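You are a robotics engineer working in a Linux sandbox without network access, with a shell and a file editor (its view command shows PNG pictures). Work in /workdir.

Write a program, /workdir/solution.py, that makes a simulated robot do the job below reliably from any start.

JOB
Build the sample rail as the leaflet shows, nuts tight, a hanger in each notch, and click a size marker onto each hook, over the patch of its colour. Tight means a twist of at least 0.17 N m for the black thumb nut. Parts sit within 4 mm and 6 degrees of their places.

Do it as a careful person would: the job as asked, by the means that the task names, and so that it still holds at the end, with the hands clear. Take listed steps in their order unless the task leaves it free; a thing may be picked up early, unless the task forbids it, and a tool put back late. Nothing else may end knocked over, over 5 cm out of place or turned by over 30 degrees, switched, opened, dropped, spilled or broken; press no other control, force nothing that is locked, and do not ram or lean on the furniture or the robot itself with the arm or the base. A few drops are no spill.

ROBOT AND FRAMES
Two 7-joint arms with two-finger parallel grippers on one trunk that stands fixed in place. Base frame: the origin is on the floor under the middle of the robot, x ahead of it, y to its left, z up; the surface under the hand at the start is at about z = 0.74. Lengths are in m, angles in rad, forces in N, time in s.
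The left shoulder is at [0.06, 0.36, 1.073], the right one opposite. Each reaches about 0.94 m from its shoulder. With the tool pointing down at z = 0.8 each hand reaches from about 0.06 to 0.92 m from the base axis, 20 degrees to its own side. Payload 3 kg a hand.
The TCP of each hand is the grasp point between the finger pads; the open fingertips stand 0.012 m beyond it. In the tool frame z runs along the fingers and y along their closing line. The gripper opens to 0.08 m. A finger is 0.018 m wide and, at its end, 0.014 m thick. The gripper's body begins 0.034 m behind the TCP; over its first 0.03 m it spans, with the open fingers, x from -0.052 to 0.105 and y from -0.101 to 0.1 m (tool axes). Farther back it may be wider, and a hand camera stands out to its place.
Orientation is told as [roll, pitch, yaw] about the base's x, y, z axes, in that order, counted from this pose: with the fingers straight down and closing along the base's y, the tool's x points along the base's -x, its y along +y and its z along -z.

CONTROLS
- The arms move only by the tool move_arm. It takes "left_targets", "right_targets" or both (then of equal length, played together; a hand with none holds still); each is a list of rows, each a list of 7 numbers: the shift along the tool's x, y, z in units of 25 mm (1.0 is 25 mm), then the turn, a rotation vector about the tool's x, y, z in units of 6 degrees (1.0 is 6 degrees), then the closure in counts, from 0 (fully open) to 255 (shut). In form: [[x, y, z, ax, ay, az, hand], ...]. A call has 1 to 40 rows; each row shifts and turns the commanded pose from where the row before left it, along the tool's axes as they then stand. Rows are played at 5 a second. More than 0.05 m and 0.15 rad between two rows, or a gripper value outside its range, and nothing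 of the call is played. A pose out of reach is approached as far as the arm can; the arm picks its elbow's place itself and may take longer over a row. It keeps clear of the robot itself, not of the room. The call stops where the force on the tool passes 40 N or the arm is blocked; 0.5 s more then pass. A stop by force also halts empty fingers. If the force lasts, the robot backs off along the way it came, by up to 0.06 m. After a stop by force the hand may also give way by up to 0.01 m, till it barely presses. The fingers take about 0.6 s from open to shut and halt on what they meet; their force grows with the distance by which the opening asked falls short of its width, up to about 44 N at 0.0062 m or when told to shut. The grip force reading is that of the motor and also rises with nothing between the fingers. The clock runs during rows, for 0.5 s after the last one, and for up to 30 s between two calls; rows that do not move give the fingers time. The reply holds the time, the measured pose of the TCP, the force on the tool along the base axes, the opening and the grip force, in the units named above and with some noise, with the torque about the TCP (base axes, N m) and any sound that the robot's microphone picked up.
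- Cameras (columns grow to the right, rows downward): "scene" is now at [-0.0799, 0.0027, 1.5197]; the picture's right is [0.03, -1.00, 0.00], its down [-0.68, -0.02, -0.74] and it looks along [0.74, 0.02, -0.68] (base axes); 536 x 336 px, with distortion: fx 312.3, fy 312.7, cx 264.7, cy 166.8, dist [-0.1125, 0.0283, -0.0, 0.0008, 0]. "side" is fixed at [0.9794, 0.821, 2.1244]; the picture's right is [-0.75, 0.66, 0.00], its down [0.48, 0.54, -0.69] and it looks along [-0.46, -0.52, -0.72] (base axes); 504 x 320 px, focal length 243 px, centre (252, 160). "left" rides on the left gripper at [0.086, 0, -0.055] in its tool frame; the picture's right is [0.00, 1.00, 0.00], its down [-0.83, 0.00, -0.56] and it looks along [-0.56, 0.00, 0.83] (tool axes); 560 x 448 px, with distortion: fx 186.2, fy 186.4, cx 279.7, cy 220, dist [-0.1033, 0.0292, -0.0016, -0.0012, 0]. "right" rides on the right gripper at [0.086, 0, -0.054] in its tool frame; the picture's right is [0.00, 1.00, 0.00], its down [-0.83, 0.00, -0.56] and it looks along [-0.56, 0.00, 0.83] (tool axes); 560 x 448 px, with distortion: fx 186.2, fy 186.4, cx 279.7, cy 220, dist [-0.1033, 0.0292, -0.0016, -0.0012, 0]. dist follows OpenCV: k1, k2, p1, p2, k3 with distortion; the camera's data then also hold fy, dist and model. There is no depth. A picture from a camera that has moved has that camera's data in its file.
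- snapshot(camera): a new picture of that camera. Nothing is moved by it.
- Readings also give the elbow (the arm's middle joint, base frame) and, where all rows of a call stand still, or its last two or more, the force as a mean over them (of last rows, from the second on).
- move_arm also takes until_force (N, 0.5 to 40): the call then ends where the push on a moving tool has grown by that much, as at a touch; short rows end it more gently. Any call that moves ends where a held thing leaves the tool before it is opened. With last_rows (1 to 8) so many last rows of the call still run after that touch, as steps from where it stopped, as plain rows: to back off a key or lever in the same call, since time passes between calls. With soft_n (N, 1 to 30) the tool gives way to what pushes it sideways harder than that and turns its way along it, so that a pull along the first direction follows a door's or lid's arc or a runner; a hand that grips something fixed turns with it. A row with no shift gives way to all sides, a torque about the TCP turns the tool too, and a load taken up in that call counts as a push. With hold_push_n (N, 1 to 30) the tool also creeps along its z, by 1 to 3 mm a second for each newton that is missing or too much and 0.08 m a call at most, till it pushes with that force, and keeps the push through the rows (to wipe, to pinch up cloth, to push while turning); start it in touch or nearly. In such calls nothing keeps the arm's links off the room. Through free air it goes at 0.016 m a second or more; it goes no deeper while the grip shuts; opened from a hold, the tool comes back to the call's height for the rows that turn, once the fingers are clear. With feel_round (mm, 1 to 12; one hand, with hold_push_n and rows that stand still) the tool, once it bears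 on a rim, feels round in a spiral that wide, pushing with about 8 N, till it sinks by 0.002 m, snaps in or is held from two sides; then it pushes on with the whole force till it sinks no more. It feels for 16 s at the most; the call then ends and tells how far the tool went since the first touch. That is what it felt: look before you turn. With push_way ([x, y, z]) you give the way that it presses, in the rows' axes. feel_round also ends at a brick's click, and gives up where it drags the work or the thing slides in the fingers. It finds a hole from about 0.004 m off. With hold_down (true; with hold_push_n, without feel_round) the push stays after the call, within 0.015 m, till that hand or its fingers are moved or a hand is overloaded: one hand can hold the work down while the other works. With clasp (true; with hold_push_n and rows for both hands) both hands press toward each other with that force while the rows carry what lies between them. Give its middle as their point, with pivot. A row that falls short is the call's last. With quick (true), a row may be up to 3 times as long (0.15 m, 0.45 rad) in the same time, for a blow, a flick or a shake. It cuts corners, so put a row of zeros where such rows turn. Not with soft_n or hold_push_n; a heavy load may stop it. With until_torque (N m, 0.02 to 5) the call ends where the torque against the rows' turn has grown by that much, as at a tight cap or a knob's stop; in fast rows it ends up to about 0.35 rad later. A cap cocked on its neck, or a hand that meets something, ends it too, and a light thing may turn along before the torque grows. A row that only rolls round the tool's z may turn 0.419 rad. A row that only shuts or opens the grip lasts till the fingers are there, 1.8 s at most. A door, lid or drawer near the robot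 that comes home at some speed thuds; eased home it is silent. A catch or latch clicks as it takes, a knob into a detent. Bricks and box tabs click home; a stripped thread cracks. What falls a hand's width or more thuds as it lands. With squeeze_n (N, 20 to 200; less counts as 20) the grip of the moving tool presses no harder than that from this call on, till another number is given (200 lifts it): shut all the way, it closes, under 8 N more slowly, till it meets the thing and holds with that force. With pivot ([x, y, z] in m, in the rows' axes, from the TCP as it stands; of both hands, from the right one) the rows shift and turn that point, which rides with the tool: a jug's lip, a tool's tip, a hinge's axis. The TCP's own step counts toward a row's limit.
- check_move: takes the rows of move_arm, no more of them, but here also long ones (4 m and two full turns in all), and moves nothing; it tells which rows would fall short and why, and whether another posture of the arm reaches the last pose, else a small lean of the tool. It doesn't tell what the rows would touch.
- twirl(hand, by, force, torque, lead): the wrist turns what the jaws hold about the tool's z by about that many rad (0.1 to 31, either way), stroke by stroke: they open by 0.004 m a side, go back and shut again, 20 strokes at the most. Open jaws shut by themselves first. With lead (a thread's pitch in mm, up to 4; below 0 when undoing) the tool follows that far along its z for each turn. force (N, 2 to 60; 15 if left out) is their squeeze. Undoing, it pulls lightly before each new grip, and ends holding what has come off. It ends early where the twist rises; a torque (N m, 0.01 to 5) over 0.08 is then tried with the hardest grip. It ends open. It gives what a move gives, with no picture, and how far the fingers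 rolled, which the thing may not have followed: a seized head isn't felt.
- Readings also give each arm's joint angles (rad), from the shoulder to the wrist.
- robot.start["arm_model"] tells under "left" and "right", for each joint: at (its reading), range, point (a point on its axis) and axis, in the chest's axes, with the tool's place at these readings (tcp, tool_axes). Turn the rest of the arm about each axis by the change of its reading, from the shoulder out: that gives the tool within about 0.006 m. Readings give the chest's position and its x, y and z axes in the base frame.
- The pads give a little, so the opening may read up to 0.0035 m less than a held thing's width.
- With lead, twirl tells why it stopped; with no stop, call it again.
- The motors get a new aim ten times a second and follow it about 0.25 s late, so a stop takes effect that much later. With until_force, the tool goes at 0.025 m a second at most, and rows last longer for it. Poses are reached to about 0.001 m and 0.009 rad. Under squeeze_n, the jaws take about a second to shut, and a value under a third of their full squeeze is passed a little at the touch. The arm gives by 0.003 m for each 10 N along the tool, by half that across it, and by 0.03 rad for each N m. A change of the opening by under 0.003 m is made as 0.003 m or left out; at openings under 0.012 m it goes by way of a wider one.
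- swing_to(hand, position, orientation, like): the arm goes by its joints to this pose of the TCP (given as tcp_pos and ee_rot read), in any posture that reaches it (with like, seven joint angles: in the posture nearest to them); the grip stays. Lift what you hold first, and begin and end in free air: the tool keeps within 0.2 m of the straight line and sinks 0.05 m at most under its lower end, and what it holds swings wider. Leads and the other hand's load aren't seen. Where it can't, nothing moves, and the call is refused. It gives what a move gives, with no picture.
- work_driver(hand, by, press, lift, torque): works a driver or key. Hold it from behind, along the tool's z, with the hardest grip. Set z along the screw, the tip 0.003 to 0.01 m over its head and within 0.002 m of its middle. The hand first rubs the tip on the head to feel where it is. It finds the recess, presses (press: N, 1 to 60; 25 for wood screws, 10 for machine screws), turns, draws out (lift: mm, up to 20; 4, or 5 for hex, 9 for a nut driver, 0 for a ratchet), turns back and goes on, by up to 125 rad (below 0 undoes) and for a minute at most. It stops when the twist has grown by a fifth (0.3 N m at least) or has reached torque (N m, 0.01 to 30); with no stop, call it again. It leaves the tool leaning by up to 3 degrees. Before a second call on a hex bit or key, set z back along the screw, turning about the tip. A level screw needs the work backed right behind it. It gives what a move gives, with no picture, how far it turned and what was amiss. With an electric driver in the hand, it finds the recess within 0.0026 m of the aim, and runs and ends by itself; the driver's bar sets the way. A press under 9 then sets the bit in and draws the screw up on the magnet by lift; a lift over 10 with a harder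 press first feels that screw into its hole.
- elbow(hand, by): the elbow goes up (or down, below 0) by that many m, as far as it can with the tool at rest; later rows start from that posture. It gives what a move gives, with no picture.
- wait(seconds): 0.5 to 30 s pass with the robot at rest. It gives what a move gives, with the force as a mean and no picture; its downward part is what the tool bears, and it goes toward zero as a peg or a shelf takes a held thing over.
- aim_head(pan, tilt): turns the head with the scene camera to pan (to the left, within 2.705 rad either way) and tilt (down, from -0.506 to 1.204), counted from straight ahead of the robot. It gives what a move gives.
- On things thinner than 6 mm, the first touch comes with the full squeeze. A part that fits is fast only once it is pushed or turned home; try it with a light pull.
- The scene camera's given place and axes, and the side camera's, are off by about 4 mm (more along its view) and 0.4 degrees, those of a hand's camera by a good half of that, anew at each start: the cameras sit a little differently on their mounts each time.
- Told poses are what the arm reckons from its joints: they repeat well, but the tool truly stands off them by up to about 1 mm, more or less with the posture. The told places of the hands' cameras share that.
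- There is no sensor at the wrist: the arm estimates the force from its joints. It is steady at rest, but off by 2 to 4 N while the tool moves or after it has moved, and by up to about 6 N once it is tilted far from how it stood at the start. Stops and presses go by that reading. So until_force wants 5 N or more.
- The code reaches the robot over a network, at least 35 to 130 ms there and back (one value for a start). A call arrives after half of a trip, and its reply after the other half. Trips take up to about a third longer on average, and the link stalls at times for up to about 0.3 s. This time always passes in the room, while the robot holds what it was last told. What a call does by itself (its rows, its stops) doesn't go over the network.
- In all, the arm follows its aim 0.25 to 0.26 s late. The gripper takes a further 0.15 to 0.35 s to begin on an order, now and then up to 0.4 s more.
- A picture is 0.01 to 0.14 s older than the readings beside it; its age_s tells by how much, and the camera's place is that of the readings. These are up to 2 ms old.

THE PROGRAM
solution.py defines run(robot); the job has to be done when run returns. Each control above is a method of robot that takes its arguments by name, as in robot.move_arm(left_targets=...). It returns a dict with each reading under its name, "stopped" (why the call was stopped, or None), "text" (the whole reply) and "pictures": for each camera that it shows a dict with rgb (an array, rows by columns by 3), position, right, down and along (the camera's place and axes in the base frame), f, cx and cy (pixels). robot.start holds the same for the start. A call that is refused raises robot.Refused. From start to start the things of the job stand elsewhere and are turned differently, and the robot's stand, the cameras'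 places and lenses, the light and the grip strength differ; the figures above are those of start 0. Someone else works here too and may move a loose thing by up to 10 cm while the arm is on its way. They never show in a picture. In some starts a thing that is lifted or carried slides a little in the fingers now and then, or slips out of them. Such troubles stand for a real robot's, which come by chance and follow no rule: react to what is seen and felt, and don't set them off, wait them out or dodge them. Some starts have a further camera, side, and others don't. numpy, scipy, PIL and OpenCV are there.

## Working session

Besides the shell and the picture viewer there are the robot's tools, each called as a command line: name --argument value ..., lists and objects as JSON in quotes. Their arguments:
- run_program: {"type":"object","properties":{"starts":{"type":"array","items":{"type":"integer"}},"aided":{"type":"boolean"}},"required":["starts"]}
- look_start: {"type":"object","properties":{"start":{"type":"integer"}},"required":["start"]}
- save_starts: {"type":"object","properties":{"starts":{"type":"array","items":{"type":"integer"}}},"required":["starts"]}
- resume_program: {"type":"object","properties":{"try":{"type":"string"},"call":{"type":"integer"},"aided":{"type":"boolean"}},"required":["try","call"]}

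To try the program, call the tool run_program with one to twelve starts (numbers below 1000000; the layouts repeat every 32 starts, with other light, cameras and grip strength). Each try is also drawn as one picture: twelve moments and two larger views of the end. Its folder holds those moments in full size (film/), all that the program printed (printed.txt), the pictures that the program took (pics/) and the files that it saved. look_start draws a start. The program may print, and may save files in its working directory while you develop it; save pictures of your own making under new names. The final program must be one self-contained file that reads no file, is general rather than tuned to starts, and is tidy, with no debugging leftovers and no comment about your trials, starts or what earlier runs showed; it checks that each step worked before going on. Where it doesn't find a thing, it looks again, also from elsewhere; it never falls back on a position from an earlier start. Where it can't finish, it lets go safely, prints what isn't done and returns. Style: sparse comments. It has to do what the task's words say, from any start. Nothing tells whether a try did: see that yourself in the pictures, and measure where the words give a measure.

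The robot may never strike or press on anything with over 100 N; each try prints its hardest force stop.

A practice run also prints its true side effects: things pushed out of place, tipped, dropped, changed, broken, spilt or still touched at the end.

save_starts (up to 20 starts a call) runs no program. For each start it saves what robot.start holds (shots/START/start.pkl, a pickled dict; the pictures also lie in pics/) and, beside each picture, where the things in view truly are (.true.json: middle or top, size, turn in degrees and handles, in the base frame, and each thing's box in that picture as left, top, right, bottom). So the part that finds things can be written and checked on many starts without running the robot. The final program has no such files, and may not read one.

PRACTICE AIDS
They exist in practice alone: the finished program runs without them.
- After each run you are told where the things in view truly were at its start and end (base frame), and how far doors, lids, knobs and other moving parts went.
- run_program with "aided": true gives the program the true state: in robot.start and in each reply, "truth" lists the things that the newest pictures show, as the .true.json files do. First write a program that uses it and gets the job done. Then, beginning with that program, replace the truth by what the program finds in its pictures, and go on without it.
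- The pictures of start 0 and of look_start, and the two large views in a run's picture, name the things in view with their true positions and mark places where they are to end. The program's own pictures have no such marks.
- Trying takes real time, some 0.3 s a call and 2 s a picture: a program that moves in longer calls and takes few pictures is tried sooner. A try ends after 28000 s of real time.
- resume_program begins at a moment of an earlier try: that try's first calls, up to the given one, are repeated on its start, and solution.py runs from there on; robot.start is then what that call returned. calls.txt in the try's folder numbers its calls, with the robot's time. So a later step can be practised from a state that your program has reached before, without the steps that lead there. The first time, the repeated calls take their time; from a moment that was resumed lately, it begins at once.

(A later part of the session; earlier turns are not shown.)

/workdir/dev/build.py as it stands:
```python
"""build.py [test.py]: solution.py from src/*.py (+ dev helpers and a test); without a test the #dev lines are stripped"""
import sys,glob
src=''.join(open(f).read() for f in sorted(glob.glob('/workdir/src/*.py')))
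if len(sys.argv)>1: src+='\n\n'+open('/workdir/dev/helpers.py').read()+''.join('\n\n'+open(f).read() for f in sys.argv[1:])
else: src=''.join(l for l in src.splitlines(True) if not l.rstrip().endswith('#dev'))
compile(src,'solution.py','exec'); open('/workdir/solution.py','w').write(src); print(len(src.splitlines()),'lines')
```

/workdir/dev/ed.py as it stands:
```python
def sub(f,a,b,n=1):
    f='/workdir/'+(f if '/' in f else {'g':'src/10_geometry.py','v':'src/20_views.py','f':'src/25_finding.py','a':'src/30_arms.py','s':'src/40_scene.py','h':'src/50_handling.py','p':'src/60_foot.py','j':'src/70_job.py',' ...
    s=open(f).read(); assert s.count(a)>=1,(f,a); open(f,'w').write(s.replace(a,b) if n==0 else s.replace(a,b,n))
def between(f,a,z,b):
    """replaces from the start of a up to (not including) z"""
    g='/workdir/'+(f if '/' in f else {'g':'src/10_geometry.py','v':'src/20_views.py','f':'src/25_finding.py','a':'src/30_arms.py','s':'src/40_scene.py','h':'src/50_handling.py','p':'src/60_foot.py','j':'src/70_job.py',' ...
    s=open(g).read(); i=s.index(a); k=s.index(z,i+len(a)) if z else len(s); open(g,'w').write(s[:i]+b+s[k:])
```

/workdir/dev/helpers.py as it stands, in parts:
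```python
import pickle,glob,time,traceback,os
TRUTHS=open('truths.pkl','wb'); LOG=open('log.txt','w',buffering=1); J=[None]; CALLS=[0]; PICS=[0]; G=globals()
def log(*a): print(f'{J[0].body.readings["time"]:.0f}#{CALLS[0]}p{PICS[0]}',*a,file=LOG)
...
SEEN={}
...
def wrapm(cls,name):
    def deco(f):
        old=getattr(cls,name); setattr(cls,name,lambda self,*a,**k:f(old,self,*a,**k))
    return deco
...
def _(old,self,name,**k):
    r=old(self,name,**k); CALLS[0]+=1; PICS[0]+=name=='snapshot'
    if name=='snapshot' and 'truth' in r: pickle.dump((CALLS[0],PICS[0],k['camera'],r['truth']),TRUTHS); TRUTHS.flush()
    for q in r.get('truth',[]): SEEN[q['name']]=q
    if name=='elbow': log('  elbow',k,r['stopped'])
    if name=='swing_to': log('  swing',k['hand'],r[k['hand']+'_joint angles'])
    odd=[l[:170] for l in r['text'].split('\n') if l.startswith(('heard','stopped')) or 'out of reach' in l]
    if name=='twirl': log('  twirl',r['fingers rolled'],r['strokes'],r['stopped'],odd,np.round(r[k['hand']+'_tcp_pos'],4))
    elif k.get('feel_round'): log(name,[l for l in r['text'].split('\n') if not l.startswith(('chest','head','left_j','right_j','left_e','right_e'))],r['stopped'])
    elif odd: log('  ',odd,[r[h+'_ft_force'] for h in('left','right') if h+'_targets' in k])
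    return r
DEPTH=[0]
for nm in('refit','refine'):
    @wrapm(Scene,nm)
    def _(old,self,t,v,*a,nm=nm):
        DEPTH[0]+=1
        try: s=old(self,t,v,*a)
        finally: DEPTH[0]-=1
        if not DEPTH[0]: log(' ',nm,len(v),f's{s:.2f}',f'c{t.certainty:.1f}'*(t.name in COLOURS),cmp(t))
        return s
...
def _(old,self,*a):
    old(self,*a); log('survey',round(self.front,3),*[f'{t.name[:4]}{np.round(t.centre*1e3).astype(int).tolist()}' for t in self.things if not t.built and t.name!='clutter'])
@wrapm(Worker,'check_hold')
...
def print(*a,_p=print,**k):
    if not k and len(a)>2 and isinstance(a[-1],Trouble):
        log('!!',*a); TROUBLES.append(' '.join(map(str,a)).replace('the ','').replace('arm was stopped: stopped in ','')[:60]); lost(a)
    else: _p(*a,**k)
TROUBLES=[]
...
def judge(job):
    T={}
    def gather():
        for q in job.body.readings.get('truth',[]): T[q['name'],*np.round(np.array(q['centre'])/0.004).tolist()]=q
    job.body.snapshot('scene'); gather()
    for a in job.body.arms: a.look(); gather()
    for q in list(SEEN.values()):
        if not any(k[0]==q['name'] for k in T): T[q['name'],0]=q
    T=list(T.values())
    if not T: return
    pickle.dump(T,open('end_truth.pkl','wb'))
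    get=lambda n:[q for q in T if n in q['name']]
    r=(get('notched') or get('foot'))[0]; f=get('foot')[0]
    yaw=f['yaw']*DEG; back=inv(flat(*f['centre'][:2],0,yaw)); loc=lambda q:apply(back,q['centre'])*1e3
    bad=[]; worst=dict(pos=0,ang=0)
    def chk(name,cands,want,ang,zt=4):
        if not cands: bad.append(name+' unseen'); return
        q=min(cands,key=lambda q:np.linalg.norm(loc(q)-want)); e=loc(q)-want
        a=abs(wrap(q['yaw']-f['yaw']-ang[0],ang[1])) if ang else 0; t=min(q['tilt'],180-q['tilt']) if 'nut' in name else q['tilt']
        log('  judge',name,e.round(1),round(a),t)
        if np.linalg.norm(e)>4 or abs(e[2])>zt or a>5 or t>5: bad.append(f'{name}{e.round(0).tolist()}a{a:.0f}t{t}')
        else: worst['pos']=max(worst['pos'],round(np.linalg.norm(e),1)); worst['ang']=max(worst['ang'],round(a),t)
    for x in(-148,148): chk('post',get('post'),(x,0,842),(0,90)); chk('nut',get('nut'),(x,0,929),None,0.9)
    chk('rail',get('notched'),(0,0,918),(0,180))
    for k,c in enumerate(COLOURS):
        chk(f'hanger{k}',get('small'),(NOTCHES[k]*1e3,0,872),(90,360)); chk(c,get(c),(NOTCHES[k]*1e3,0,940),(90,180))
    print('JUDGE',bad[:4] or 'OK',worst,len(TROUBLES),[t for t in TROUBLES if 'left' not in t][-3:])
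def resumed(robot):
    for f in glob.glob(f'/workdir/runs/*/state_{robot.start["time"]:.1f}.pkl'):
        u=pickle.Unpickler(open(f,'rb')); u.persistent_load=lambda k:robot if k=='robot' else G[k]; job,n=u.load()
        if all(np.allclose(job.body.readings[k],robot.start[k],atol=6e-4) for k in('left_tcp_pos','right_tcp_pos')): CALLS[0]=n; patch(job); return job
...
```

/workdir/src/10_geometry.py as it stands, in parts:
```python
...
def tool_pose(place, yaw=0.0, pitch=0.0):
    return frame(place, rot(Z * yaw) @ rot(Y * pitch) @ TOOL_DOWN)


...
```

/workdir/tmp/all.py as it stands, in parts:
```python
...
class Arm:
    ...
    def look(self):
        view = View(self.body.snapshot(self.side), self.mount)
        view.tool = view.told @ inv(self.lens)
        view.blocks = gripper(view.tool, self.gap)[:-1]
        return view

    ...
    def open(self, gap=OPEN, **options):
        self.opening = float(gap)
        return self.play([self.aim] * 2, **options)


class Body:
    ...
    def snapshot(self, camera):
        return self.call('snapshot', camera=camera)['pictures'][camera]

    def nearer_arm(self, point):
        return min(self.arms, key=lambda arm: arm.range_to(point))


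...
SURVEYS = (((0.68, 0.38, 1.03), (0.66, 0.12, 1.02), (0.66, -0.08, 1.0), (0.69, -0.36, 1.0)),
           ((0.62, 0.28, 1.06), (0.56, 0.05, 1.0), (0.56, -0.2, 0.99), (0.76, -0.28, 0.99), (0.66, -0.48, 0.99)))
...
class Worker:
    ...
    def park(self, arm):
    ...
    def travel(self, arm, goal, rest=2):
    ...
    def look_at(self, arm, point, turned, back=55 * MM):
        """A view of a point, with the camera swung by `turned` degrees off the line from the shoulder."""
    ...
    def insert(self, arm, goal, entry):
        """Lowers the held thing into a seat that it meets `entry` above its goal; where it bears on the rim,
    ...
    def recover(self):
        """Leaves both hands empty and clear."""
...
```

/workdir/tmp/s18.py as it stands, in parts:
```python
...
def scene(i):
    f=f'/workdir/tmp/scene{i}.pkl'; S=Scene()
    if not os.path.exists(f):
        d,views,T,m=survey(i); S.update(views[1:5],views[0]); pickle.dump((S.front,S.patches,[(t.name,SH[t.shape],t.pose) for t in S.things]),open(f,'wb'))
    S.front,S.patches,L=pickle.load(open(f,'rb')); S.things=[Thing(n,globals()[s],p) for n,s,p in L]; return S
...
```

```bash
cd /workdir && grep -n -E "rail" runs/022_start233/log.txt | cut -c1-260 | head -20; sed -n '/== rail/,/== nut 1/p' runs/022_start233/log.txt | cut -c1-200
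```

```text
1:25#15p5 survey 0.546 foot[748, -33, 760] leaf[1035, 34, 870] boar[765, -277, 748] rack[720, 380, 744] pegs[720, 380, 757] hang[734, 328, 812] hang[741, 292, 812] hang[717, 398, 812] hang[726, 363, 812] hang[702, 469, 811] hang[708, 431, 812] post[727, -243, 
50:303#157p31 == rail cpu43 [0.0, -0.1]
53:335#172p37   refit 2 s0.56  rail [776, -200, 765] err[0.7, -0.1, 0.0] y173.9 t180.0 /y-6 t0
54:335#172p37   handover rail [775.7, -200.1, 774.0] [-180.0, -0.0, 173.9]
55:365#175p38   refine 3 s0.55  rail [775, -200, 765] err[0.4, -0.2, 0.0] y173.9 t180.0 /y-6 t0
57:375#181p39   hold [0.58 0.59] gap8.5 d[0.0, 0.0, 0.0][0.0, 0.0, 0.0] rail [620, -142, 1019] err[1.3, -0.7, -0.6] y180.0 t90.2 /y0 t90 | before [1.3, -0.7, -0.6]
59:381#184p40   refine 1 s0.82  rail [620, -139, 1020] err[1.2, 0.6, -0.4] y178.0 t90.2 /y0 t90
62:398#192p41   hold [0.65 0.61] gap8.8 d[0.0, 0.0, 0.0][0.0, 0.0, 0.0] rail [671, 42, 965] err[-0.1, -2.0, 1.7] y92.7 t0.2 /y-87 t178 | before [-0.1, -2.0, 1.7]
64:407#200p42   refine 1 s0.85  rail [671, 42, 918] err[-0.2, -0.3, 4.2] y92.4 t0.0 /y-87 t180
109:835#340p83   refit 2 s0.57  rail [670, 43, 917] err[-1.2, 0.4, 3.1] y92.5 t0.0 /y-87 t180
115:860#352p85   refine 3 s0.54  rail [670, 43, 917] err[-0.9, 0.2, 3.3] y92.7 t0.0 /y-87 t180
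118:878#366p88   refit 2 s0.54  rail [670, 43, 916] err[-0.9, 0.5, 2.4] y92.5 t0.0 /y-87 t180
123:902#376p90   refine 3 s0.56  rail [670, 43, 916] err[-0.6, 0.4, 2.5] y92.6 t0.0 /y-87 t180
126:918#389p93   refit 2 s0.54  rail [670, 44, 917] err[-1.0, 0.6, 2.9] y92.5 t0.0 /y-87 t180
131:943#399p95   refine 3 s0.56  rail [670, 44, 917] err[-0.7, 0.6, 2.9] y92.5 t0.0 /y-87 t180
134:960#413p98   refit 2 s0.55  rail [670, 43, 917] err[-1.1, 0.3, 2.5] y92.5 t0.0 /y-87 t180
140:985#425p100   refine 3 s0.55  rail [670, 43, 916] err[-0.7, 0.4, 2.4] y92.5 t0.0 /y-87 t180
143:1000#436p103   refit 2 s0.54  rail [670, 43, 917] err[-1.1, 0.4, 2.7] y92.5 t0.0 /y-87 t180
148:1024#446p105   refine 3 s0.54  rail [670, 43, 917] err[-1.4, 0.2, 3.3] y92.5 t0.0 /y-87 t180
151:1041#460p108   refit 2 s0.53  rail [670, 43, 917] err[-1.1, 0.4, 2.6] y92.5 t0.0 /y-87 t180
303#157p31 == rail cpu43 [0.0, -0.1]
314#162p33   refit 2 s0.61  post [678, -106, 842] err[-1.5, 0.6, -0.5] y91.1 t0.3 /y3 t0
324#167p35   refit 2 s0.55  post [664, 189, 842] err[-1.3, 0.3, 0.3] y93.1 t0.1 /y-87 t0
335#172p37   refit 2 s0.56  rail [776, -200, 765] err[0.7, -0.1, 0.0] y173.9 t180.0 /y-6 t0
335#172p37   handover rail [775.7, -200.1, 774.0] [-180.0, -0.0, 173.9]
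365#175p38   refine 3 s0.55  rail [775, -200, 765] err[0.4, -0.2, 0.0] y173.9 t180.0 /y-6 t0
370#178p38   grasp gap8.5 27.0 r[736, -197, 774] lean[-1, -10] spin-6
375#181p39   hold [0.58 0.59] gap8.5 d[0.0, 0.0, 0.0][0.0, 0.0, 0.0] rail [620, -142, 1019] err[1.3, -0.7, -0.6] y180.0 t90.2 /y0 t90 | before [1.3, -0.7, -0.6]
375#181p39   held out r[581, -151, 1020] lean[89, -16] spin-10 [620.0, -150.6, 1019.8] [90.1, -0.0, 180.0] cpu27.1
381#184p40   refine 1 s0.82  rail [620, -139, 1020] err[1.2, 0.6, -0.4] y178.0 t90.2 /y0 t90
386#187p40   grasp gap8.8 27.2 l[620, -133, 1020] lean[-90, 3] spin-2
392#190p40   picked [-0. -1. -0.] [0. 0. 7.] tilt0 -> l[671, 42, 924] lean[0, 0] spin-87 cpu27.8
398#192p41   hold [0.65 0.61] gap8.8 d[0.0, 0.0, 0.0][0.0, 0.0, 0.0] rail [671, 42, 965] err[-0.1, -2.0, 1.7] y92.7 t0.2 /y-87 t178 | before [-0.1, -2.0, 1.7]
404#197p41   insert [0. 0.] [ 0.1 -0.  -2.8] [-1.3  1.6  0.7] [ 0.12 -0.26  0.12]
407#200p42   refine 1 s0.85  rail [671, 42, 918] err[-0.2, -0.3, 4.2] y92.4 t0.0 /y-87 t180
408#201p42 == nut 1 cpu73 [0.1, 0.3]
```

```bash
cd /workdir && f(){ sed -n "/^$2#/,/^$3#/p" runs/022_start$1/log.txt | grep -v -E "swing|elbow" | sed -E 's/ (leaf|boar|rack|pegs|hang|yell|oran|red|purp|blue|gree)\[[^]]*\]//g' | cut -c1-${4:-170}; }; echo 241; f 241 407 652; echo 231; f 231 252 571; echo 226; f 226 119 662
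```

```text
241
407#204p40   DROP post from [619.9, -398.2, 765.0] [0.2, 90.0, 0.0] at [571.3, -233.4, 970.6] [51.6, 47.7, 86.2] truth [([636, -176, 842], 6.0, 0), ([658, -261, 749], 88.
434#221p45 survey 0.547 foot[621, -28, 760] post[689, -294, 766] rail[952, -133, 750] nut[856, -360, 752] nut[869, -476, 753]
460#222p45 == post 2 cpu80 [-0.1, -0.1]
470#226p47   refit 2 s0.78  foot [622, -29, 760] err[0.2, 0.1, 0.5] y95.7 t0.0 /y96 t0
480#231p49   refit 2 s0.48  post [690, -297, 765] err[32.1, -36.5, 16.0] y51.8 t90.0 /y88 t90
486#234p50   refine 3 s0.45  post [690, -298, 765] err[32.1, -36.6, 16.0] y51.7 t90.0 /y88 t90
492#238p50 !! post 2 - the post is not between the pads
513#252p55 survey 0.547 foot[622, -29, 760] post[688, -291, 765] rail[952, -133, 750] nut[869, -476, 755] nut[854, -359, 756]
539#253p55 == post 2 cpu108 [0.2, -0.1]
550#259p57   refit 2 s0.74  foot [621, -28, 760] err[-0.8, 0.5, 0.5] y95.6 t0.0 /y96 t0
562#264p59   refit 2 s0.43  post [690, -298, 765] err[32.3, -35.6, 16.0] y40.9 t90.0 /y90 t90
571#267p60   refine 3 s0.37  post [690, -297, 765] err[32.4, -35.5, 16.0] y41.1 t90.0 /y90 t90
571#267p60 !! post 2 - the post is not where it should be
595#281p65 survey 0.547 foot[621, -28, 760] post[689, -292, 765] rail[952, -133, 749] nut[855, -359, 754] nut[868, -476, 756]
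622#282p65 == post 2 cpu137 [-0.0, 0.3]
631#286p67   refit 2 s0.74  foot [621, -29, 760] err[-0.7, 0.3, 0.5] y95.6 t0.0 /y96 t0
642#291p69   refit 2 s0.43  post [690, -298, 765] err[32.4, -35.8, 16.0] y-143.1 t90.0 /y90 t90
646#294p70   refine 3 s0.36  post [690, -298, 765] err[32.3, -35.9, 16.0] y-143.2 t90.0 /y90 t90
652#298p70 !! post 2 - the post is not between the pads
231
252#130p33   DROP post from [620.4, -298.1, 765.0] [-0.0, 90.0, 0.0] at [640.1, 111.5, 893.7] [10.0, 7.2, 89.8] truth [([664, -120, 842], 2.0, 0), ([616, 125, 758], -178.
278#147p38 survey 0.548 foot[659, 29, 760] post[808, -355, 758] rail[755, -202, 766] nut[861, -262, 756] nut[669, -393, 747]
312#160p44 survey 0.548 foot[659, 29, 760] post[796, -196, 762] rail[954, -17, 746] nut[861, -262, 755] nut[669, -393, 748]
343#161p44 == post 2 cpu111 [0.2, 0.2]
352#165p46   refit 2 s0.77  foot [659, 29, 760] err[-0.8, 0.7, 0.5] y91.7 t0.0 /y92 t0
365#171p48   refit 2 s0.47  post [796, -197, 765] err[131.6, -77.4, -77.0] y-51.4 t90.0 /y2 t0
369#174p49   refine 3 s0.43  post [795, -197, 765] err[130.6, -77.5, -77.0] y-51.6 t90.0 /y2 t0
375#178p49 !! post 2 - the post is not between the pads
398#192p54 survey 0.548 foot[659, 29, 760] post[808, -355, 758] rail[755, -198, 765] nut[861, -262, 755] nut[669, -393, 747]
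437#206p60 survey 0.548 foot[659, 29, 760] post[806, -201, 765] rail[955, -20, 745] nut[862, -262, 755] nut[669, -393, 747]
468#207p60 == post 2 cpu185 [-0.1, -0.0]
477#211p62   refit 2 s0.77  foot [659, 28, 760] err[-0.6, 0.4, 0.5] y91.8 t0.0 /y92 t0
489#216p64   refit 2 s0.35  post [808, -199, 765] err[143.6, -79.4, -77.0] y168.4 t90.0 /y2 t0
500#219p65   refine 3 s0.41  post [808, -202, 765] err[145.8, -83.4, -77.0] y168.9 t90.0 /y2 t1
506#223p65 !! post 2 - the post is not between the pads
532#238p70 survey 0.548 foot[659, 28, 760] post[662, -581, 749] rail[755, -203, 766] nut[861, -262, 756] nut[669, -393, 746]
550#239p70 == post 2 cpu205 [0.2, 0.1]
561#245p72   refit 2 s0.76  foot [659, 29, 760] err[-1.0, 0.6, 0.5] y91.7 t0.0 /y92 t0
571#250p74   refit 2 s0.30  post [661, -576, 749] err[-3.5, -456.1, -93.0] y-89.2 t90.0 /y2 t0
226
119#50p13   DROP post from [659.3, -247.3, 765.0] [1.9, 90.0, 0.0] at [660.3, -56.3, 785.1] [35.7, 32.2, 88.8] truth [([709, -60, 758], -54.0, 90), ([750, -299, 765], -92
143#66p18 survey 0.592 foot[715, 13, 760] post[750, -299, 768] rail[794, -205, 766] nut[806, -386, 756] nut[903, -254, 756]
189#80p24 survey 0.592 foot[722, 10, 760] post[750, -299, 768] rail[796, -204, 764] nut[903, -254, 756] nut[807, -386, 754]
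220#81p24 == post 1 cpu108 [0.2, -0.4]
220#82p25   refine 1 s0.06  post [715, 158, 842] err[6.4, 217.7, 84.0] y-87.5 t0.0 /y-54 t90
232#90p27   refine 2 s0.07  post [715, 158, 842] err[6.4, 217.7, 84.0] y-87.5 t0.0 /y-54 t90
240#96p29   refit 2 s0.44  foot [715, 13, 760] err[-6.5, 1.4, 0.5] y-87.6 t0.0 /y-87 t0
252#101p31   refit 2 s0.81  post [751, -298, 765] err[0.9, 0.8, 0.1] y39.0 t89.8 /y-92 t90
252#101p31   refit 2 s0.73 c0.0 green [718.7, -345.2, 756.0] y117.4 t90.0
257#104p32   refine 3 s0.80  post [751, -298, 765] err[0.9, 0.7, 0.0] y39.1 t90.0 /y-92 t90
261#107p32   grasp gap17.7 41.2 r[752, -298, 772] lean[1, 20] spin-2
262#108p32   picked [0. 1. 0.] [ 0.  0. 95.] tilt20 -> r[709, 155, 844] lean[70, 3] spin92 cpu0.8
268#110p33   hold [0.8  0.76] gap17.7 d[0.0, 0.0, 0.0][0.0, 0.0, 0.0] post [710, 161, 893] err[0.6, -0.8, 1.0] y92.0 t0.2 /y2 t0 | before [0.6, -0.8, 1.0]
270#112p33    ["stopped in row 4 (right hand): the force on the tool changed by as much as was asked; the commanded pose now lies on the row's line, as far along as the t
271#114p34   hold [0.78 0.76] gap17.7 d[0.0, 0.0, 0.0][0.0, 0.0, 0.0] post [707, 162, 878] err[0.5, -1.2, 0.3] y92.6 t0.1 /y2 t0 | before [0.5, -1.2, 0.3]
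276#119p34    ["stopped in row 4 (right hand): the force on the tool changed by as much as was asked; the commanded pose now lies on the row's line, as far along as the t
277#121p35   hold [0.78 0.75] gap17.7 d[0.0, 0.0, 0.0][0.0, 0.0, 0.0] post [708, 163, 878] err[-0.0, -0.2, 0.6] y92.5 t0.1 /y2 t0 | before [-0.0, -0.2, 0.6]
282#126p35    ["stopped in row 4 (right hand): the force on the tool changed by as much as was asked; the commanded pose now lies on the row's line, as far along as the t
283#128p36   hold [0.79 0.76] gap17.7 d[0.0, 0.0, 0.0][0.0, 0.0, 0.0] post [708, 159, 877] err[0.5, -1.4, 0.5] y92.1 t0.3 /y2 t0 | before [0.5, -1.4, 0.5]
285#130p36    ["stopped in row 4 (right hand): the force on the tool changed by as much as was asked; the commanded pose now lies on the row's line, as far along as the t
286#132p37   hold [0.77 0.75] gap17.7 d[0.0, 0.0, 0.0][0.0, 0.0, 0.0] post [706, 161, 878] err[-0.0, -0.6, 0.7] y92.1 t0.3 /y2 t0 | before [-0.0, -0.6, 0.7]
289#134p37    ["stopped in row 4 (right hand): the force on the tool changed by as much as was asked; the commanded pose now lies on the row's line, as far along as the t
290#136p38   hold [0.78 0.76] gap17.7 d[0.0, 0.0, 0.0][0.0, 0.0, 0.0] post [710, 161, 878] err[0.1, -0.8, 0.1] y92.6 t0.3 /y3 t0 | before [0.1, -0.8, 0.1]
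294#140p38    ["stopped in row 4 (right hand): the force on the tool changed by as much as was asked; the commanded pose now lies on the row's line, as far along as the t
295#142p39   hold [0.78 0.76] gap17.7 d[0.0, 0.0, 0.0][0.0, 0.0, 0.0] post [708, 164, 878] err[-0.0, -0.5, 0.5] y92.5 t0.4 /y2 t0 | before [-0.0, -0.5, 0.5]
300#147p39    ["stopped in row 4 (right hand): the force on the tool changed by as much as was asked; the commanded pose now lies on the row's line, as far along as the t
301#149p40   hold [0.77 0.75] gap17.7 d[0.0, 0.0, 0.0][0.0, 0.0, 0.0] post [708, 158, 877] err[0.5, -0.4, 0.5] y91.9 t0.3 /y2 t1 | before [0.5, -0.4, 0.5]
305#154p40    ["stopped in row 4 (right hand): the force on the tool changed by as much as was asked; the commanded pose now lies on the row's line, as far along as the t
306#156p41   hold [0.79 0.78] gap17.7 d[0.0, 0.0, 0.0][0.0, 0.0, 0.0] post [707, 163, 878] err[0.6, -0.6, -0.1] y92.5 t0.3 /y2 t0 | before [0.6, -0.6, -0.1]
311#161p41    ["stopped in row 4 (right hand): the force on the tool changed by as much as was asked; the commanded pose now lies on the row's line, as far along as the t
312#163p42   hold [0.78 0.78] gap17.7 d[0.0, 0.0, 0.0][0.0, 0.0, 0.0] post [710, 159, 878] err[0.1, -1.1, 0.6] y92.6 t0.4 /y3 t1 | before [0.1, -1.1, 0.6]
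316#166p42    ["stopped in row 4 (right hand): the force on the tool changed by as much as was asked; the commanded pose now lies on the row's line, as far along as the t
317#168p43   hold [0.78 0.75] gap17.7 d[0.0, 0.0, 0.0][0.0, 0.0, 0.0] post [710, 163, 878] err[0.5, -1.0, 0.5] y92.5 t0.3 /y3 t0 | before [0.5, -1.0, 0.5]
321#173p43    ["stopped in row 4 (right hand): the force on the tool changed by as much as was asked; the commanded pose now lies on the row's line, as far along as the t
322#175p44   hold [0.78 0.78] gap17.7 d[0.0, 0.0, 0.0][0.0, 0.0, 0.0] post [706, 160, 878] err[0.4, -0.5, -0.1] y92.0 t0.2 /y2 t0 | before [0.4, -0.5, -0.1]
322#175p44 !! post 1 - the post does not go into its seat
331#178p45   hold [0.84 0.71] gap17.7 d[1.3, 0.1, 0.9][-0.1, -3.5, 0.1] post [751, -298, 796] err[-1.0, 0.1, -1.2] y-2.5 t86.3 /y-92 t90 | before [0.5, -0.0, -0.7]
337#183p45    ["stopped in row 6 (right hand): the force on the tool changed by as much as was asked; the commanded pose now lies on the row's line, as far along as the t
363#202p50 survey 0.592 foot[714, 8, 760] post[752, -299, 768] rail[796, -205, 765] nut[902, -254, 756] nut[806, -386, 756]
411#215p56 survey 0.592 foot[721, 9, 760] post[751, -299, 769] rail[796, -205, 764] nut[903, -254, 756] nut[807, -386, 754]
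442#216p56 == post 1 cpu191 [-0.0, -0.2]
442#217p57   refine 1 s0.06  post [715, 157, 842] err[5.7, 217.2, 84.0] y-87.5 t0.0 /y-54 t90
450#221p59   refine 2 s0.07  post [715, 157, 842] err[5.7, 217.2, 84.0] y-87.5 t0.0 /y-54 t90
456#225p61   refit 2 s0.43  foot [714, 13, 760] err[-6.5, 1.1, 0.5] y-87.7 t0.0 /y-87 t0
468#230p63   refit 2 s0.79  post [753, -298, 765] err[0.7, 0.7, 0.3] y68.2 t89.9 /y-92 t90
468#230p63   refit 2 s0.81 c0.2 yellow [800, -339, 756] err[-0.0, 0.3, 0.0] y89.6 t90.0 /y-90 t90
468#230p63   refit 2 s0.75 c0.0 green [718.9, -345.1, 756.0] y117.3 t90.0
478#233p64   refine 3 s0.77  post [752, -298, 765] err[0.4, 0.6, 0.0] y68.1 t90.0 /y-92 t90
482#236p64   grasp gap17.7 41.4 r[754, -298, 770] lean[0, 10] spin178
484#237p64   picked [-0. -1. -0.] [ 0.  0. 95.] tilt-10 -> r[709, 155, 844] lean[80, 3] spin-88 cpu1.1
494#240p65   hold [0.58 0.5 ] gap17.7 d[0.0, 0.0, 0.0][0.0, 0.0, 0.0] post [708, 161, 893] err[0.5, -0.1, -0.3] y92.6 t0.3 /y3 t0 | before [0.5, -0.1, -0.3]
498#244p65    ["stopped in row 4 (right hand): the force on the tool changed by as much as was asked; the commanded pose now lies on the row's line, as far along as the t
499#246p66   hold [0.59 0.5 ] gap17.7 d[0.0, 0.0, 0.0][0.0, 0.0, 0.0] post [709, 161, 877] err[0.8, 0.2, -0.6] y92.5 t0.3 /y3 t0 | before [0.8, 0.2, -0.6]
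504#251p66    ["stopped in row 4 (right hand): the force on the tool changed by as much as was asked; the commanded pose now lies on the row's line, as far along as the t
505#253p67   hold [0.6  0.53] gap17.7 d[0.0, 0.0, 0.0][0.0, 0.0, 0.0] post [709, 159, 878] err[0.5, -0.1, -0.1] y92.4 t0.1 /y3 t0 | before [0.5, -0.1, -0.1]
510#258p67    ["stopped in row 4 (right hand): the force on the tool changed by as much as was asked; the commanded pose now lies on the row's line, as far along as the t
511#260p68   hold [0.6  0.48] gap17.7 d[-2.3, 0.2, 1.5][0.1, -0.3, 0.1] post [709, 165, 875] err[0.1, 0.7, -2.7] y92.5 t0.3 /y2 t0 | before [-0.0, -0.4, -0.3]
517#265p68    ["stopped in row 10 (right hand): the force on the tool changed by as much as was asked; the commanded pose now lies on the row's line, as far along as the 
517#265p68   insert [2.  0.1] [ 5.5 -1.4 -0.5] [ 3.2 -0.2 -4.2] [ 0.25 -0.13  0.01]
520#268p69   refine 1 s0.65  post [714, 160, 841] err[-0.5, 0.2, -0.7] y-84.9 t0.4 /y2 t0
531#272p71   refine 2 s0.67  post [714, 160, 841] err[-0.2, -0.3, -0.5] y-88.4 t0.3 /y2 t0
531#272p71 !! post 1 - the post is not where it should be
555#289p76 survey 0.592 foot[721, 10, 760] post[983, 12, 761] rail[796, -205, 764] nut[806, -386, 756] nut[903, -254, 756]
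602#302p82 survey 0.592 foot[721, 10, 760] rail[796, -204, 764] nut[807, -386, 754]
633#303p82 == post 1 cpu305 [0.1, -0.2]
633#304p83   refine 1 s0.42  post [709, 152, 842] err[-4.6, -7.6, -0.2] y-87.4 t2.1 /y2 t0
643#308p85   refine 2 s0.54  post [712, 154, 842] err[-1.6, -5.7, 0.2] y-87.4 t0.6 /y2 t0
644#309p85 == post 2 cpu306 [0.5, -0.2]
644#310p86   refine 1 s0.07  post [728, -138, 842] err[18.6, -78.1, 84.0] y-87.5 t0.0 /y-54 t90
656#315p88   refine 2 s0.13  post [728, -138, 842] err[18.6, -78.1, 84.0] y-87.5 t0.0 /y-54 t90
662#319p90   refit 2 s0.63  foot [721, 11, 760] err[1.0, -0.5, 0.5] y-87.7 t0.0 /y-87 t0
```

```bash
cd /workdir && cat dev/sv.py dev/sur.py dev/mont.py | cut -c1-260; df -h /workdir | tail -1; du -sh runs/01[0-9]* runs/00* | sort -h | tail -3
```

```text
"""dev helpers on top of the src modules"""
import glob,json,pickle,sys,re,time
sys.path.insert(0,'/workdir/dev'); sys.path.insert(0,'/workdir/tmp')
from mont import mont
exec(compile(''.join(open(f).read() for f in sorted(glob.glob('/workdir/src/*.py'))),'/workdir/tmp/all.py','exec'))
open('/workdir/tmp/all.py','w').write(''.join(open(f).read() for f in sorted(glob.glob('/workdir/src/*.py'))))
np.set_printoptions(precision=4,suppress=True,linewidth=160)
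def load(f):
    d=json.load(open(f[:-4]+'.json')); d['rgb']=cv2.imread(f)[:,:,::-1].copy(); return d
def draw(view,items,s=3,pad=25,gain=1.0,others=(),full=False,text=''):
    im=cv2.resize(np.clip(view.rgb[:,:,::-1]*gain,0,255).astype(np.uint8),None,fx=s,fy=s,interpolation=cv2.INTER_CUBIC); U=[]
    for k,(sh,T) in enumerate(items):
        p,n,w,_,fr=outline(sh,T,view,others); p=p[fr]; uv=(view.pixels(apply(T,p))+0.5)*s-0.5; U.append(uv)
        for q in uv: cv2.circle(im,(int(round(q[0]*4)),int(round(q[1]*4))),3,[(255,0,255),(0,255,0),(255,255,0)][k%3],-1,cv2.LINE_AA,2)
    if not full and sum(map(len,U)):
        U=np.concatenate(U); a=np.maximum(U.min(0)-pad*s,0).astype(int); b=(U.max(0)+pad*s).astype(int); im=im[a[1]:b[1],a[0]:b[0]].copy()
    cv2.putText(im,text,(2,12),0,0.45,(0,255,255),1)
    return im
def fitbox(im,w,h):
    s=min(w/im.shape[1],h/im.shape[0]); return cv2.resize(im,None,fx=s,fy=s,interpolation=cv2.INTER_AREA if s<1 else cv2.INTER_CUBIC)
def show(T): return '%s %s'%(np.round(T[:3,3]*1e3,1),np.round(Rotation.from_matrix(T[:3,:3]).as_euler('xyz',degrees=True),1))
"""the surveys of a run: (log line, views, overview, truth, job before)"""
from ev import *
def surveys(run):
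    P=pics(run); T=truths(run); L=open(f'/workdir/runs/{run}/log.txt').read().splitlines(); views=[]; last=-9
    for l in L:
        m=re.match(r'(\d+)#\d+p(\d+) survey',l)
        if not m: continue
        t,p=int(m[1]),int(m[2]); fs=[f for f in glob.glob(f'/workdir/runs/{run}/state_*.pkl') if float(f.split('_')[-1][:-4])<t]
        job=state(run,max(float(f.split('_')[-1][:-4]) for f in fs)) if fs else state(run,0)
        n=next(k for k in range(1,20) if p-k==0 or 'scene' in P[p-k] or k>NV[p-last<=NV[1]+1])-1
        second=p-last==NV[1]+1; n=NV[second]; idx=(idx if second else [])+list(range(p-n,p)); last=p
        truth={}
        for k in idx+[p]:
            for q in T.get(k,(0,[]))[1]: truth[q['name'],*q['centre']]=q
        yield t,l,job,idx,p,list(truth.values())
NV=[4,5]
def views_of(job,run,idx): P=pics(run); return [view(job,run,P[k]) for k in idx]
import sys,cv2,numpy as np,glob
def mont(files,out,cols=3,s=1.0,crop=None):
    ims=[]
    for f in files:
        im=cv2.imread(f) if isinstance(f,str) else f
        if crop: im=im[crop[1]:crop[3],crop[0]:crop[2]]
        im=cv2.resize(im,None,fx=s,fy=s,interpolation=cv2.INTER_CUBIC if s>=1 else cv2.INTER_AREA)
        if isinstance(f,str): cv2.putText(im,f.split('/')[-1][:-4],(3,14),0,0.5,(0,255,255),1)
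        ims.append(im)
    H=max(i.shape[0] for i in ims);W=max(i.shape[1] for i in ims)
    o=np.zeros((H*((len(ims)+cols-1)//cols),W*cols,3),np.uint8)
    for k,i in enumerate(ims): o[k//cols*H:k//cols*H+i.shape[0],k%cols*W:k%cols*W+i.shape[1]]=i
    cv2.imwrite(out,o)
if __name__=='__main__':
    import argparse
    a=argparse.ArgumentParser(); a.add_argument('f',nargs='+'); a.add_argument('-o',default='/workdir/tmp/a.png'); a.add_argument('-c',type=int,default=3); a.add_argument('-s',type=float,default=1); a.add_argument('-r',default=None)
    a=a.parse_args(); mont(a.f,a.o,a.c,a.s,[int(x) for x in a.r.split(',')] if a.r else None)
/dev/vda        252G  3.3G   78G   5% /
33M	runs/019_start136
33M	runs/019_start137
33M	runs/019_start140
```

```bash
cd /workdir && f(){ sed -n "/^$2#/,/^$3#/p" runs/022_start$1/log.txt | grep -v -E "swing|elbow" | sed -E 's/ (leaf|boar|rack|pegs|hang|yell|oran|red|purp|blue|gree)\[[^]]*\]//g; s/\["stopped in row.*\"\]/STOP/' | cut -c1-${4:-150}; }; echo 250; f 250 491 740 | head -24; echo 227; f 227 651 964 | grep -E "survey|==" ; echo 229;  f 229 666 730; f 229 1039 1093; echo 233; f 233 676 732;  echo 255; f 255 281 402 | grep -E "survey|=="
```

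```text
250
491#254p51   DROP rail from [778.1, -249.4, 756.0] [0.0, 0.0, 176.7] at [641.7, 7.1, 955.2] [0.1, 0.2, -93.9] truth [([642, 12, 931], 86.0, 5)]
516#270p56 survey 0.547 foot[641, 8, 760] nut[885, -301, 755] nut[882, -355, 756]
560#284p62 survey 0.547 foot[641, 8, 760] nut[885, -301, 755] nut[883, -355, 752]
591#285p62 == rail cpu129 [0.1, 0.0]
597#289p64   refit 2 s0.62  post [632, -141, 841] err[0.4, -0.1, -0.7] y84.6 t0.4 /y-4 t0
606#294p66   refit 2 s0.47  post [652, 158, 842] err[0.8, 1.6, 0.1] y84.4 t1.2 /y-94 t1
606#295p67   refine 1 s0.43  rail [647, 12, 919] err[4.5, 0.0, -12.4] y87.4 t0.0 /y86 t5
612#299p69   refine 2 s0.36  rail [648, 13, 917] err[5.6, 1.2, -13.6] y87.3 t0.0 /y86 t5
612#299p69 !! rail - no rail is to be seen
632#313p74 survey 0.547 foot[641, 8, 760] nut[885, -301, 756] nut[882, -355, 756]
672#326p80 survey 0.547 foot[641, 8, 760] nut[885, -301, 756] nut[883, -355, 752]
703#327p80 == rail cpu198 [0.2, 0.1]
709#331p82   refit 2 s0.62  post [633, -141, 841] err[0.5, -0.2, -1.2] y84.5 t0.4 /y-4 t0
719#336p84   refit 2 s0.48  post [652, 157, 842] err[1.5, 1.3, -0.0] y84.8 t1.4 /y-94 t1
719#337p85   refine 1 s0.41  rail [640, 6, 918] err[-1.9, -5.7, -12.9] y86.7 t0.0 /y86 t5
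720#338p85 == nut 1 cpu200 [0.8, -0.1]
730#344p87   refit 2 s0.61  post [632, -141, 841] err[0.3, -0.0, -1.0] y84.5 t0.6 /y-4 t0
737#348p89   refit 2 s0.78  nut [882, -356, 754] err[0.3, -0.6, 0.0] y-0.0 t0.0 /y177 t0
737#348p89   refit 2 s0.74 c0.2 blue [896.1, -404.5, 756.0] y25.5 t90.0
737#348p89   refit 2 s0.76  nut [886, -301, 754] err[0.6, -0.4, 0.0] y-0.0 t0.0 /y177 t0
744#351p90   refine 3 s0.80  nut [882, -356, 754] err[0.2, -0.7, 0.0] y-0.0 t0.0 /y177 t0
748#354p90   grasp gap22.5 40.4 r[882, -356, 764] lean[4, -14] spin15
749#355p90   picked [-0.3  1.   0. ] [0. 0. 0.] tilt-15 -> r[632, -141, 945] lean[11, -11] spin45 cpu1.5
753#357p91   hold [0.56 0.49] gap22.5 d[0.0, 0.0, 0.0][0.0, 0.0, 0.0] nut [633, -141, 962] err[0.2, -1.0, -0.6] y29.9 t0.2 /y-160 t0 | before [0.2, -1
227
674#364p85 survey 0.597 foot[679, 22, 760] nut[932, -384, 756]
702#377p91 survey 0.597 foot[679, 22, 760] nut[933, -384, 755]
723#378p91 == nut 1 cpu135 [0.1, -0.1]
768#409p101 == tight nut 1 cpu139 [0.1, 0.6]
948#426p104 == nut 2 cpu140 [0.1, 0.1]
229
666#354p70   DROP nut from [893.1, -194.7, 754.0] [0.0, -0.0, 0.0] at [700.8, -48.0, 961.4] [0.1, 0.0, 29.9] truth [([789, -172, 754], -120.0, 180), (
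690#370p75 survey 0.597 foot[679, 100, 760] nut[882, -256, 755] nut[791, -173, 755]
703#371p75 == nut 1 cpu102 [0.1, 0.3]
709#375p77   refit 2 s0.59  post [701, -47, 843] err[-0.1, -0.7, 0.6] y97.9 t0.3 /y8 t0
717#379p79   refit 2 s0.56  nut [789, -173, 754] err[-0.0, -0.6, 0.1] y-0.2 t14.4 /y-120 t180
724#382p80   refine 3 s0.55  nut [789, -173, 754] err[0.1, -0.6, -0.0] y-0.2 t15.1 /y-120 t180
730#386p80 !! nut 1 - the nut is not between the pads
1039#464p101   DROP nut from [789.1, -170.0, 754.0] [0.0, -0.0, -0.0] at [659.6, 246.9, 961.3] [0.0, 0.2, 90.0] truth [([686, 237, 761], 10.0, 90), ([
1066#481p106 survey 0.597 foot[679, 100, 760] nut[686, 236, 760]
1079#482p106 == nut 2 cpu140 [0.1, 0.2]
1085#486p108   refit 2 s0.65  post [659, 248, 842] err[0.2, -0.3, -0.2] y95.9 t0.3 /y-82 t0
1093#490p110   refit 2 s0.00  nut [686, 236, 760] err[-0.0, -1.3, -0.5] y9.4 t90.0 /y10 t90
233
676#271p58   DROP nut from [871.1, -311.1, 754.0] [0.0, 0.0, -0.0] at [662.8, 189.7, 960.3] [-0.2, -0.2, 60.1] truth [([679, -106, 929], 156.0, 0), ([
704#287p63 survey 0.546 foot[671, 41, 760] nut[648, 225, 744]
717#288p63 == nut 2 cpu95 [-0.2, -0.2]
724#292p65   refit 2 s0.51  post [664, 189, 843] err[-0.9, 0.3, 0.6] y91.6 t0.4 /y-87 t0
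732#296p67   refit 2 s0.61  nut [647, 226, 746] err[-2.1, 0.8, 0.0] y-0.0 t0.0 /y-162 t180
255
308#158p38 survey 0.547 foot[647, 47, 760] nut[863, -248, 756] nut[863, -301, 757]
348#171p44 survey 0.547 foot[647, 47, 760] nut[864, -301, 755] nut[865, -247, 753]
379#172p44 == rail cpu94 [0.0, -0.1]
```

```bash
cd /workdir && rm -rf runs/00[3-9]* runs/01[0-35-9]* && cat > tmp/e4.py <<'EOF'
import sys; sys.path.insert(0,'/workdir/dev')
from ed import *
sub('d',"import pickle,glob,time,traceback,os","import pickle,glob,time,traceback,os,warnings; warnings.simplefilter('ignore')")
sub('d',"DEPTH=[0]\n","""CASES=open('cases.pkl','wb')
@wrapm(Arm,'look')
def _(old,self):
    v=old(self); v.tag=(PICS[0],self.side,self.gap); return v
def record(kind,S,views,**k):
    p=lambda t:t and (t.name,t.pose,t.built)
    pickle.dump(dict(k,kind=kind,time=J[0].body.readings['time'],pics=[v.tag for v in views],last=PICS[0],things=[p(t) for t in S.things],front=S.front,patches=S.patches,expected=p(S.expected),
        cams={a.side:(a.mount,a.lens) for a in J[0].body.arms}),CASES); CASES.flush()
DEPTH=[0]
""")
sub('d',"""        DEPTH[0]+=1
""","""        if not DEPTH[0] and t in self.things: record(nm,self,v,index=self.things.index(t),args=a)
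        DEPTH[0]+=1
""")
sub('d',"    old(self,*a); log('survey',","    record('survey',self,a[0]); DEPTH[0]+=1\n    try: old(self,*a)\n    finally: DEPTH[0]-=1\n    log('survey',")
sub('d',"""    for q in list(SEEN.values()):
        if not any(k[0]==q['name'] for k in T): T[q['name'],0]=q
""","")
sub('d',"""    for q in r.get('truth',[]): SEEN[q['name']]=q
""","")
sub('d',"SEEN={}\n","")
sub('d',"if not cands: bad.append(name+' unseen'); return","""if not cands:
            if not any(t.name==name and t.built for t in job.scene.things): bad.append(name+' unseen')
            return""")
sub('d',"print('JUDGE',bad[:4] or 'OK',worst,len(TROUBLES),[t for t in TROUBLES if 'left' not in t][-3:])","print('JUDGE',bad[:2] or 'OK',*worst.values(),len(TROUBLES))")
EOF
python tmp/e4.py; cat > tests/cap.py <<'EOF'
def run(robot):
    J[0]=job=resumed(robot); job.recover(); views=[]; T={}
    for places in SURVEYS:
        for place in places:
            arm=job.body.nearer_arm(place); job.travel(arm,tool_pose(place)); views.append(arm.look())
            for q in job.body.readings['truth']: T[q['name'],*np.round(np.array(q['centre'])/.004)]=q
        job.park(arm)
    job.body.snapshot('scene'); record('survey',job.scene,views)
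    for q in T.values():
        c=np.array(q['centre'])
        if any(n in q['name'] for n in('post','notched','nut')) and not any(t.built and np.linalg.norm(t.centre-c)<.01 for t in job.scene.things):
            arm=job.body.nearer_arm(c)
            try: record('close',job.scene,[job.look_at(arm,c,t,.055 if 'nut' in q['name'] else .1) for t in(35,-35)],truth=q)
            except Trouble: pass
EOF
python dev/build.py tests/cap.py; for r in 226 231 241 255 227 229 233 250; do grep -E "== (post|rail|nut)" runs/022_start$r/log.txt | cut -d' ' -f1,3,4 | tr '\n' ';' | cut -c1-250; echo; done
```

```text
2242 lines
84#29p7 post 1;220#81p24 post 1;442#216p56 post 1;633#303p82 post 1;644#309p85 post 2;762#350p101 post 2;873#387p117 post 2;

91#43p9 post 1;163#81p20 post 1;204#107p27 post 2;343#161p44 post 2;468#207p60 post 2;550#239p70 post 2;658#278p85 post 2;

316#155p27 post 1;361#181p34 post 2;460#222p45 post 2;539#253p55 post 2;622#282p65 post 2;700#313p75 post 2;

125#58p11 post 1;172#86p18 post 2;232#116p25 rail cpu29;379#172p44 rail cpu94;496#214p62 rail cpu162;

303#154p27 post 1;374#193p38 post 1;415#220p45 post 2;477#251p52 rail cpu77;563#294p65 rail cpu95;618#328p74 nut 1;723#378p91 nut 1;948#426p104 nut 2;1033#464p120 nut 2;1124#507p136 nut 2;

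466#242p41 post 1;512#270p48 post 2;574#303p55 rail cpu82;633#334p64 nut 1;703#371p75 nut 1;768#402p85 nut 1;993#442p95 nut 2;1079#482p106 nut 2;1167#520p121 nut 2;1215#544p131 nut 2;

188#93p17 post 1;240#125p24 post 2;303#157p31 rail cpu43;408#201p42 nut 1;632#248p52 nut 2;717#288p63 nut 2;773#311p72 nut 2;

335#169p29 post 1;380#197p36 post 2;440#228p43 rail cpu57;591#285p62 rail cpu129;703#327p80 rail cpu198;720#338p85 nut 1;904#466p113 nut 1;1059#570p142 nut 1;1147#608p158 nut 1;1232#646p174 nut 1;1319#685p190 nut 1;1408#724p206 nut 1;1492#762p222 nut
```

resume_program --try "022_start226" --call 81 --aided true

```text
start 226: the program ran to its end; ended at 291 s after 48 calls; force stops 0; side effects: none; picture: runs/023_start226/film.png
truly, at the start (base frame, m): rail foot middle [0.72, 0.043, 0.759], turned -88.0 degrees; rail post middle [0.752, -0.251, 0.765], turned -92.0 degrees; rail post middle [0.75, -0.299, 0.765], turned -92.0 degrees; notched rail middle [0.795, -0.204, 0.765], turned -2.0 degrees; small hanger middle [0.829, 0.453, 0.812], turned -10.0 degrees; small hanger middle [0.823, 0.417, 0.812], turned -10.0 degrees; small hanger middle [0.816, 0.382, 0.812], turned -10.0 degrees; small hanger middle [0.81, 0.346, 0.812], turned -10.0 degrees; small hanger middle [0.803, 0.311, 0.812], turned -10.0 degrees; small hanger middle [0.797, 0.276, 0.812], turned -10.0 degrees; black thumb nut middle [0.904, -0.253, 0.754], turned 178.0 degrees; black thumb nut middle [0.807, -0.385, 0.754], turned -18.0 degrees; yellow size marker middle [0.8, -0.339, 0.756], turned -90.0 degrees; orange size marker middle [0.631, -0.304, 0.756], turned 37.0 degrees; red size marker middle [0.871, -0.359, 0.758], turned -2.0 degrees;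 purple size marker middle [0.768, -0.41, 0.75], turned -162.0 degrees
truly, at the end (base frame, m): rail foot middle [0.721, 0.012, 0.759], turned -87.0 degrees; rail post middle [0.709, -0.06, 0.758], turned -54.0 degrees; rail post middle [0.75, -0.299, 0.765], turned -92.0 degrees; notched rail middle [0.795, -0.204, 0.765], turned -2.0 degrees; small hanger middle [0.829, 0.453, 0.812], turned -10.0 degrees; small hanger middle [0.823, 0.417, 0.812], turned -10.0 degrees; small hanger middle [0.816, 0.382, 0.812], turned -10.0 degrees; small hanger middle [0.81, 0.346, 0.812], turned -10.0 degrees; small hanger middle [0.803, 0.311, 0.812], turned -10.0 degrees; small hanger middle [0.797, 0.276, 0.812], turned -10.0 degrees; black thumb nut middle [0.904, -0.253, 0.754], turned 178.0 degrees; black thumb nut middle [0.807, -0.385, 0.754], turned -18.0 degrees; yellow size marker middle [0.8, -0.339, 0.756], turned -90.0 degrees; orange size marker middle [0.631, -0.304, 0.756], turned 37.0 degrees; red size marker middle [0.871, -0.359, 0.758], turned -2.0 degrees; purple size marker middle [0.768, -0.41, 0.75], turned -162.0 degrees
```

resume_program --try "022_start231" --call 161 --aided true

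```text
start 231: the program ran to its end; ended at 414 s after 44 calls; force stops 0; side effects: none; picture: runs/024_start231/film.png
truly, at the start (base frame, m): rail foot middle [0.751, 0.028, 0.759], turned 103.0 degrees; rail post middle [0.713, -0.25, 0.765], turned -90.0 degrees; rail post middle [0.713, -0.298, 0.765], turned -90.0 degrees; notched rail middle [0.755, -0.202, 0.765], turned 0.0 degrees; small hanger middle [0.766, 0.456, 0.812], turned -11.0 degrees; small hanger middle [0.759, 0.421, 0.812], turned -11.0 degrees; small hanger middle [0.752, 0.386, 0.812], turned -11.0 degrees; small hanger middle [0.745, 0.35, 0.812], turned -11.0 degrees; small hanger middle [0.738, 0.315, 0.812], turned -11.0 degrees; small hanger middle [0.731, 0.28, 0.812], turned -11.0 degrees; black thumb nut middle [0.861, -0.263, 0.754], turned 57.0 degrees; black thumb nut middle [0.668, -0.394, 0.748], turned -84.0 degrees; yellow size marker middle [0.782, -0.355, 0.758], turned 0.0 degrees; orange size marker middle [0.578, -0.376, 0.753], turned 47.0 degrees; red size marker middle [0.836, -0.355, 0.758], turned 0.0 degrees; purple size marker middle [0.832, -0.408, 0.75], turned -10.0 degrees
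truly, at the end (base frame, m): rail foot middle [0.66, 0.028, 0.759], turned 92.0 degrees; rail post middle [0.664, -0.12, 0.842], turned 2.0 degrees; rail post middle [0.616, 0.125, 0.758], turned -178.0 degrees; notched rail middle [0.755, -0.202, 0.765], turned 0.0 degrees; small hanger middle [0.766, 0.456, 0.812], turned -11.0 degrees; small hanger middle [0.759, 0.421, 0.812], turned -11.0 degrees; small hanger middle [0.752, 0.386, 0.812], turned -11.0 degrees; small hanger middle [0.745, 0.35, 0.812], turned -11.0 degrees; small hanger middle [0.738, 0.315, 0.812], turned -11.0 degrees; small hanger middle [0.731, 0.28, 0.812], turned -11.0 degrees; black thumb nut middle [0.861, -0.263, 0.754], turned 57.0 degrees; black thumb nut middle [0.668, -0.394, 0.748], turned -84.0 degrees; yellow size marker middle [0.782, -0.355, 0.758], turned 0.0 degrees; orange size marker middle [0.578, -0.376, 0.753], turned 47.0 degrees; red size marker middle [0.836, -0.355, 0.758], turned 0.0 degrees; purple size marker middle [0.832, -0.408, 0.75], turned -10.0 degrees
```

resume_program --try "022_start255" --call 172 --aided true

```text
start 255: the program ran to its end; ended at 436 s after 37 calls; force stops 0; side effects: none; picture: runs/025_start255/film.png
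truly, at the start (base frame, m): rail foot middle [0.836, 0.034, 0.759], turned 73.0 degrees; rail post middle [0.713, -0.25, 0.765], turned -90.0 degrees; rail post middle [0.713, -0.298, 0.765], turned -90.0 degrees; notched rail middle [0.755, -0.202, 0.765], turned 0.0 degrees; small hanger middle [0.764, 0.46, 0.812], turned 10.0 degrees; small hanger middle [0.77, 0.424, 0.812], turned 10.0 degrees; small hanger middle [0.777, 0.389, 0.812], turned 10.0 degrees; small hanger middle [0.783, 0.354, 0.812], turned 10.0 degrees; small hanger middle [0.789, 0.318, 0.812], turned 10.0 degrees; small hanger middle [0.795, 0.283, 0.812], turned 10.0 degrees; black thumb nut middle [0.865, -0.248, 0.754], turned 180.0 degrees; black thumb nut middle [0.865, -0.302, 0.754], turned 180.0 degrees; yellow size marker middle [0.632, -0.355, 0.756], turned 126.0 degrees; orange size marker middle [0.57, -0.327, 0.75], turned -74.0 degrees; red size marker middle [0.859, -0.398, 0.752], turned -81.0 degrees; purple size marker middle [0.711, -0.377, 0.756], turned -142.0 degrees
truly, at the end (base frame, m): rail foot middle [0.648, 0.048, 0.759], turned 88.0 degrees; rail post middle [0.642, -0.1, 0.842], turned -2.0 degrees; rail post middle [0.654, 0.196, 0.842], turned -2.0 degrees; notched rail middle [0.701, -0.092, 0.758], turned 47.0 degrees; small hanger middle [0.764, 0.46, 0.812], turned 10.0 degrees; small hanger middle [0.77, 0.424, 0.812], turned 10.0 degrees; small hanger middle [0.777, 0.389, 0.812], turned 10.0 degrees; small hanger middle [0.783, 0.354, 0.812], turned 10.0 degrees; small hanger middle [0.789, 0.318, 0.812], turned 10.0 degrees; small hanger middle [0.795, 0.283, 0.812], turned 10.0 degrees; black thumb nut middle [0.865, -0.248, 0.754],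 turned 180.0 degrees; black thumb nut middle [0.865, -0.302, 0.754], turned 180.0 degrees; yellow size marker middle [0.632, -0.355, 0.756], turned 126.0 degrees; orange size marker middle [0.57, -0.327, 0.75], turned -74.0 degrees; red size marker middle [0.859, -0.398, 0.752], turned -81.0 degrees; purple size marker middle [0.711, -0.377, 0.756], turned -142.0 degrees
```

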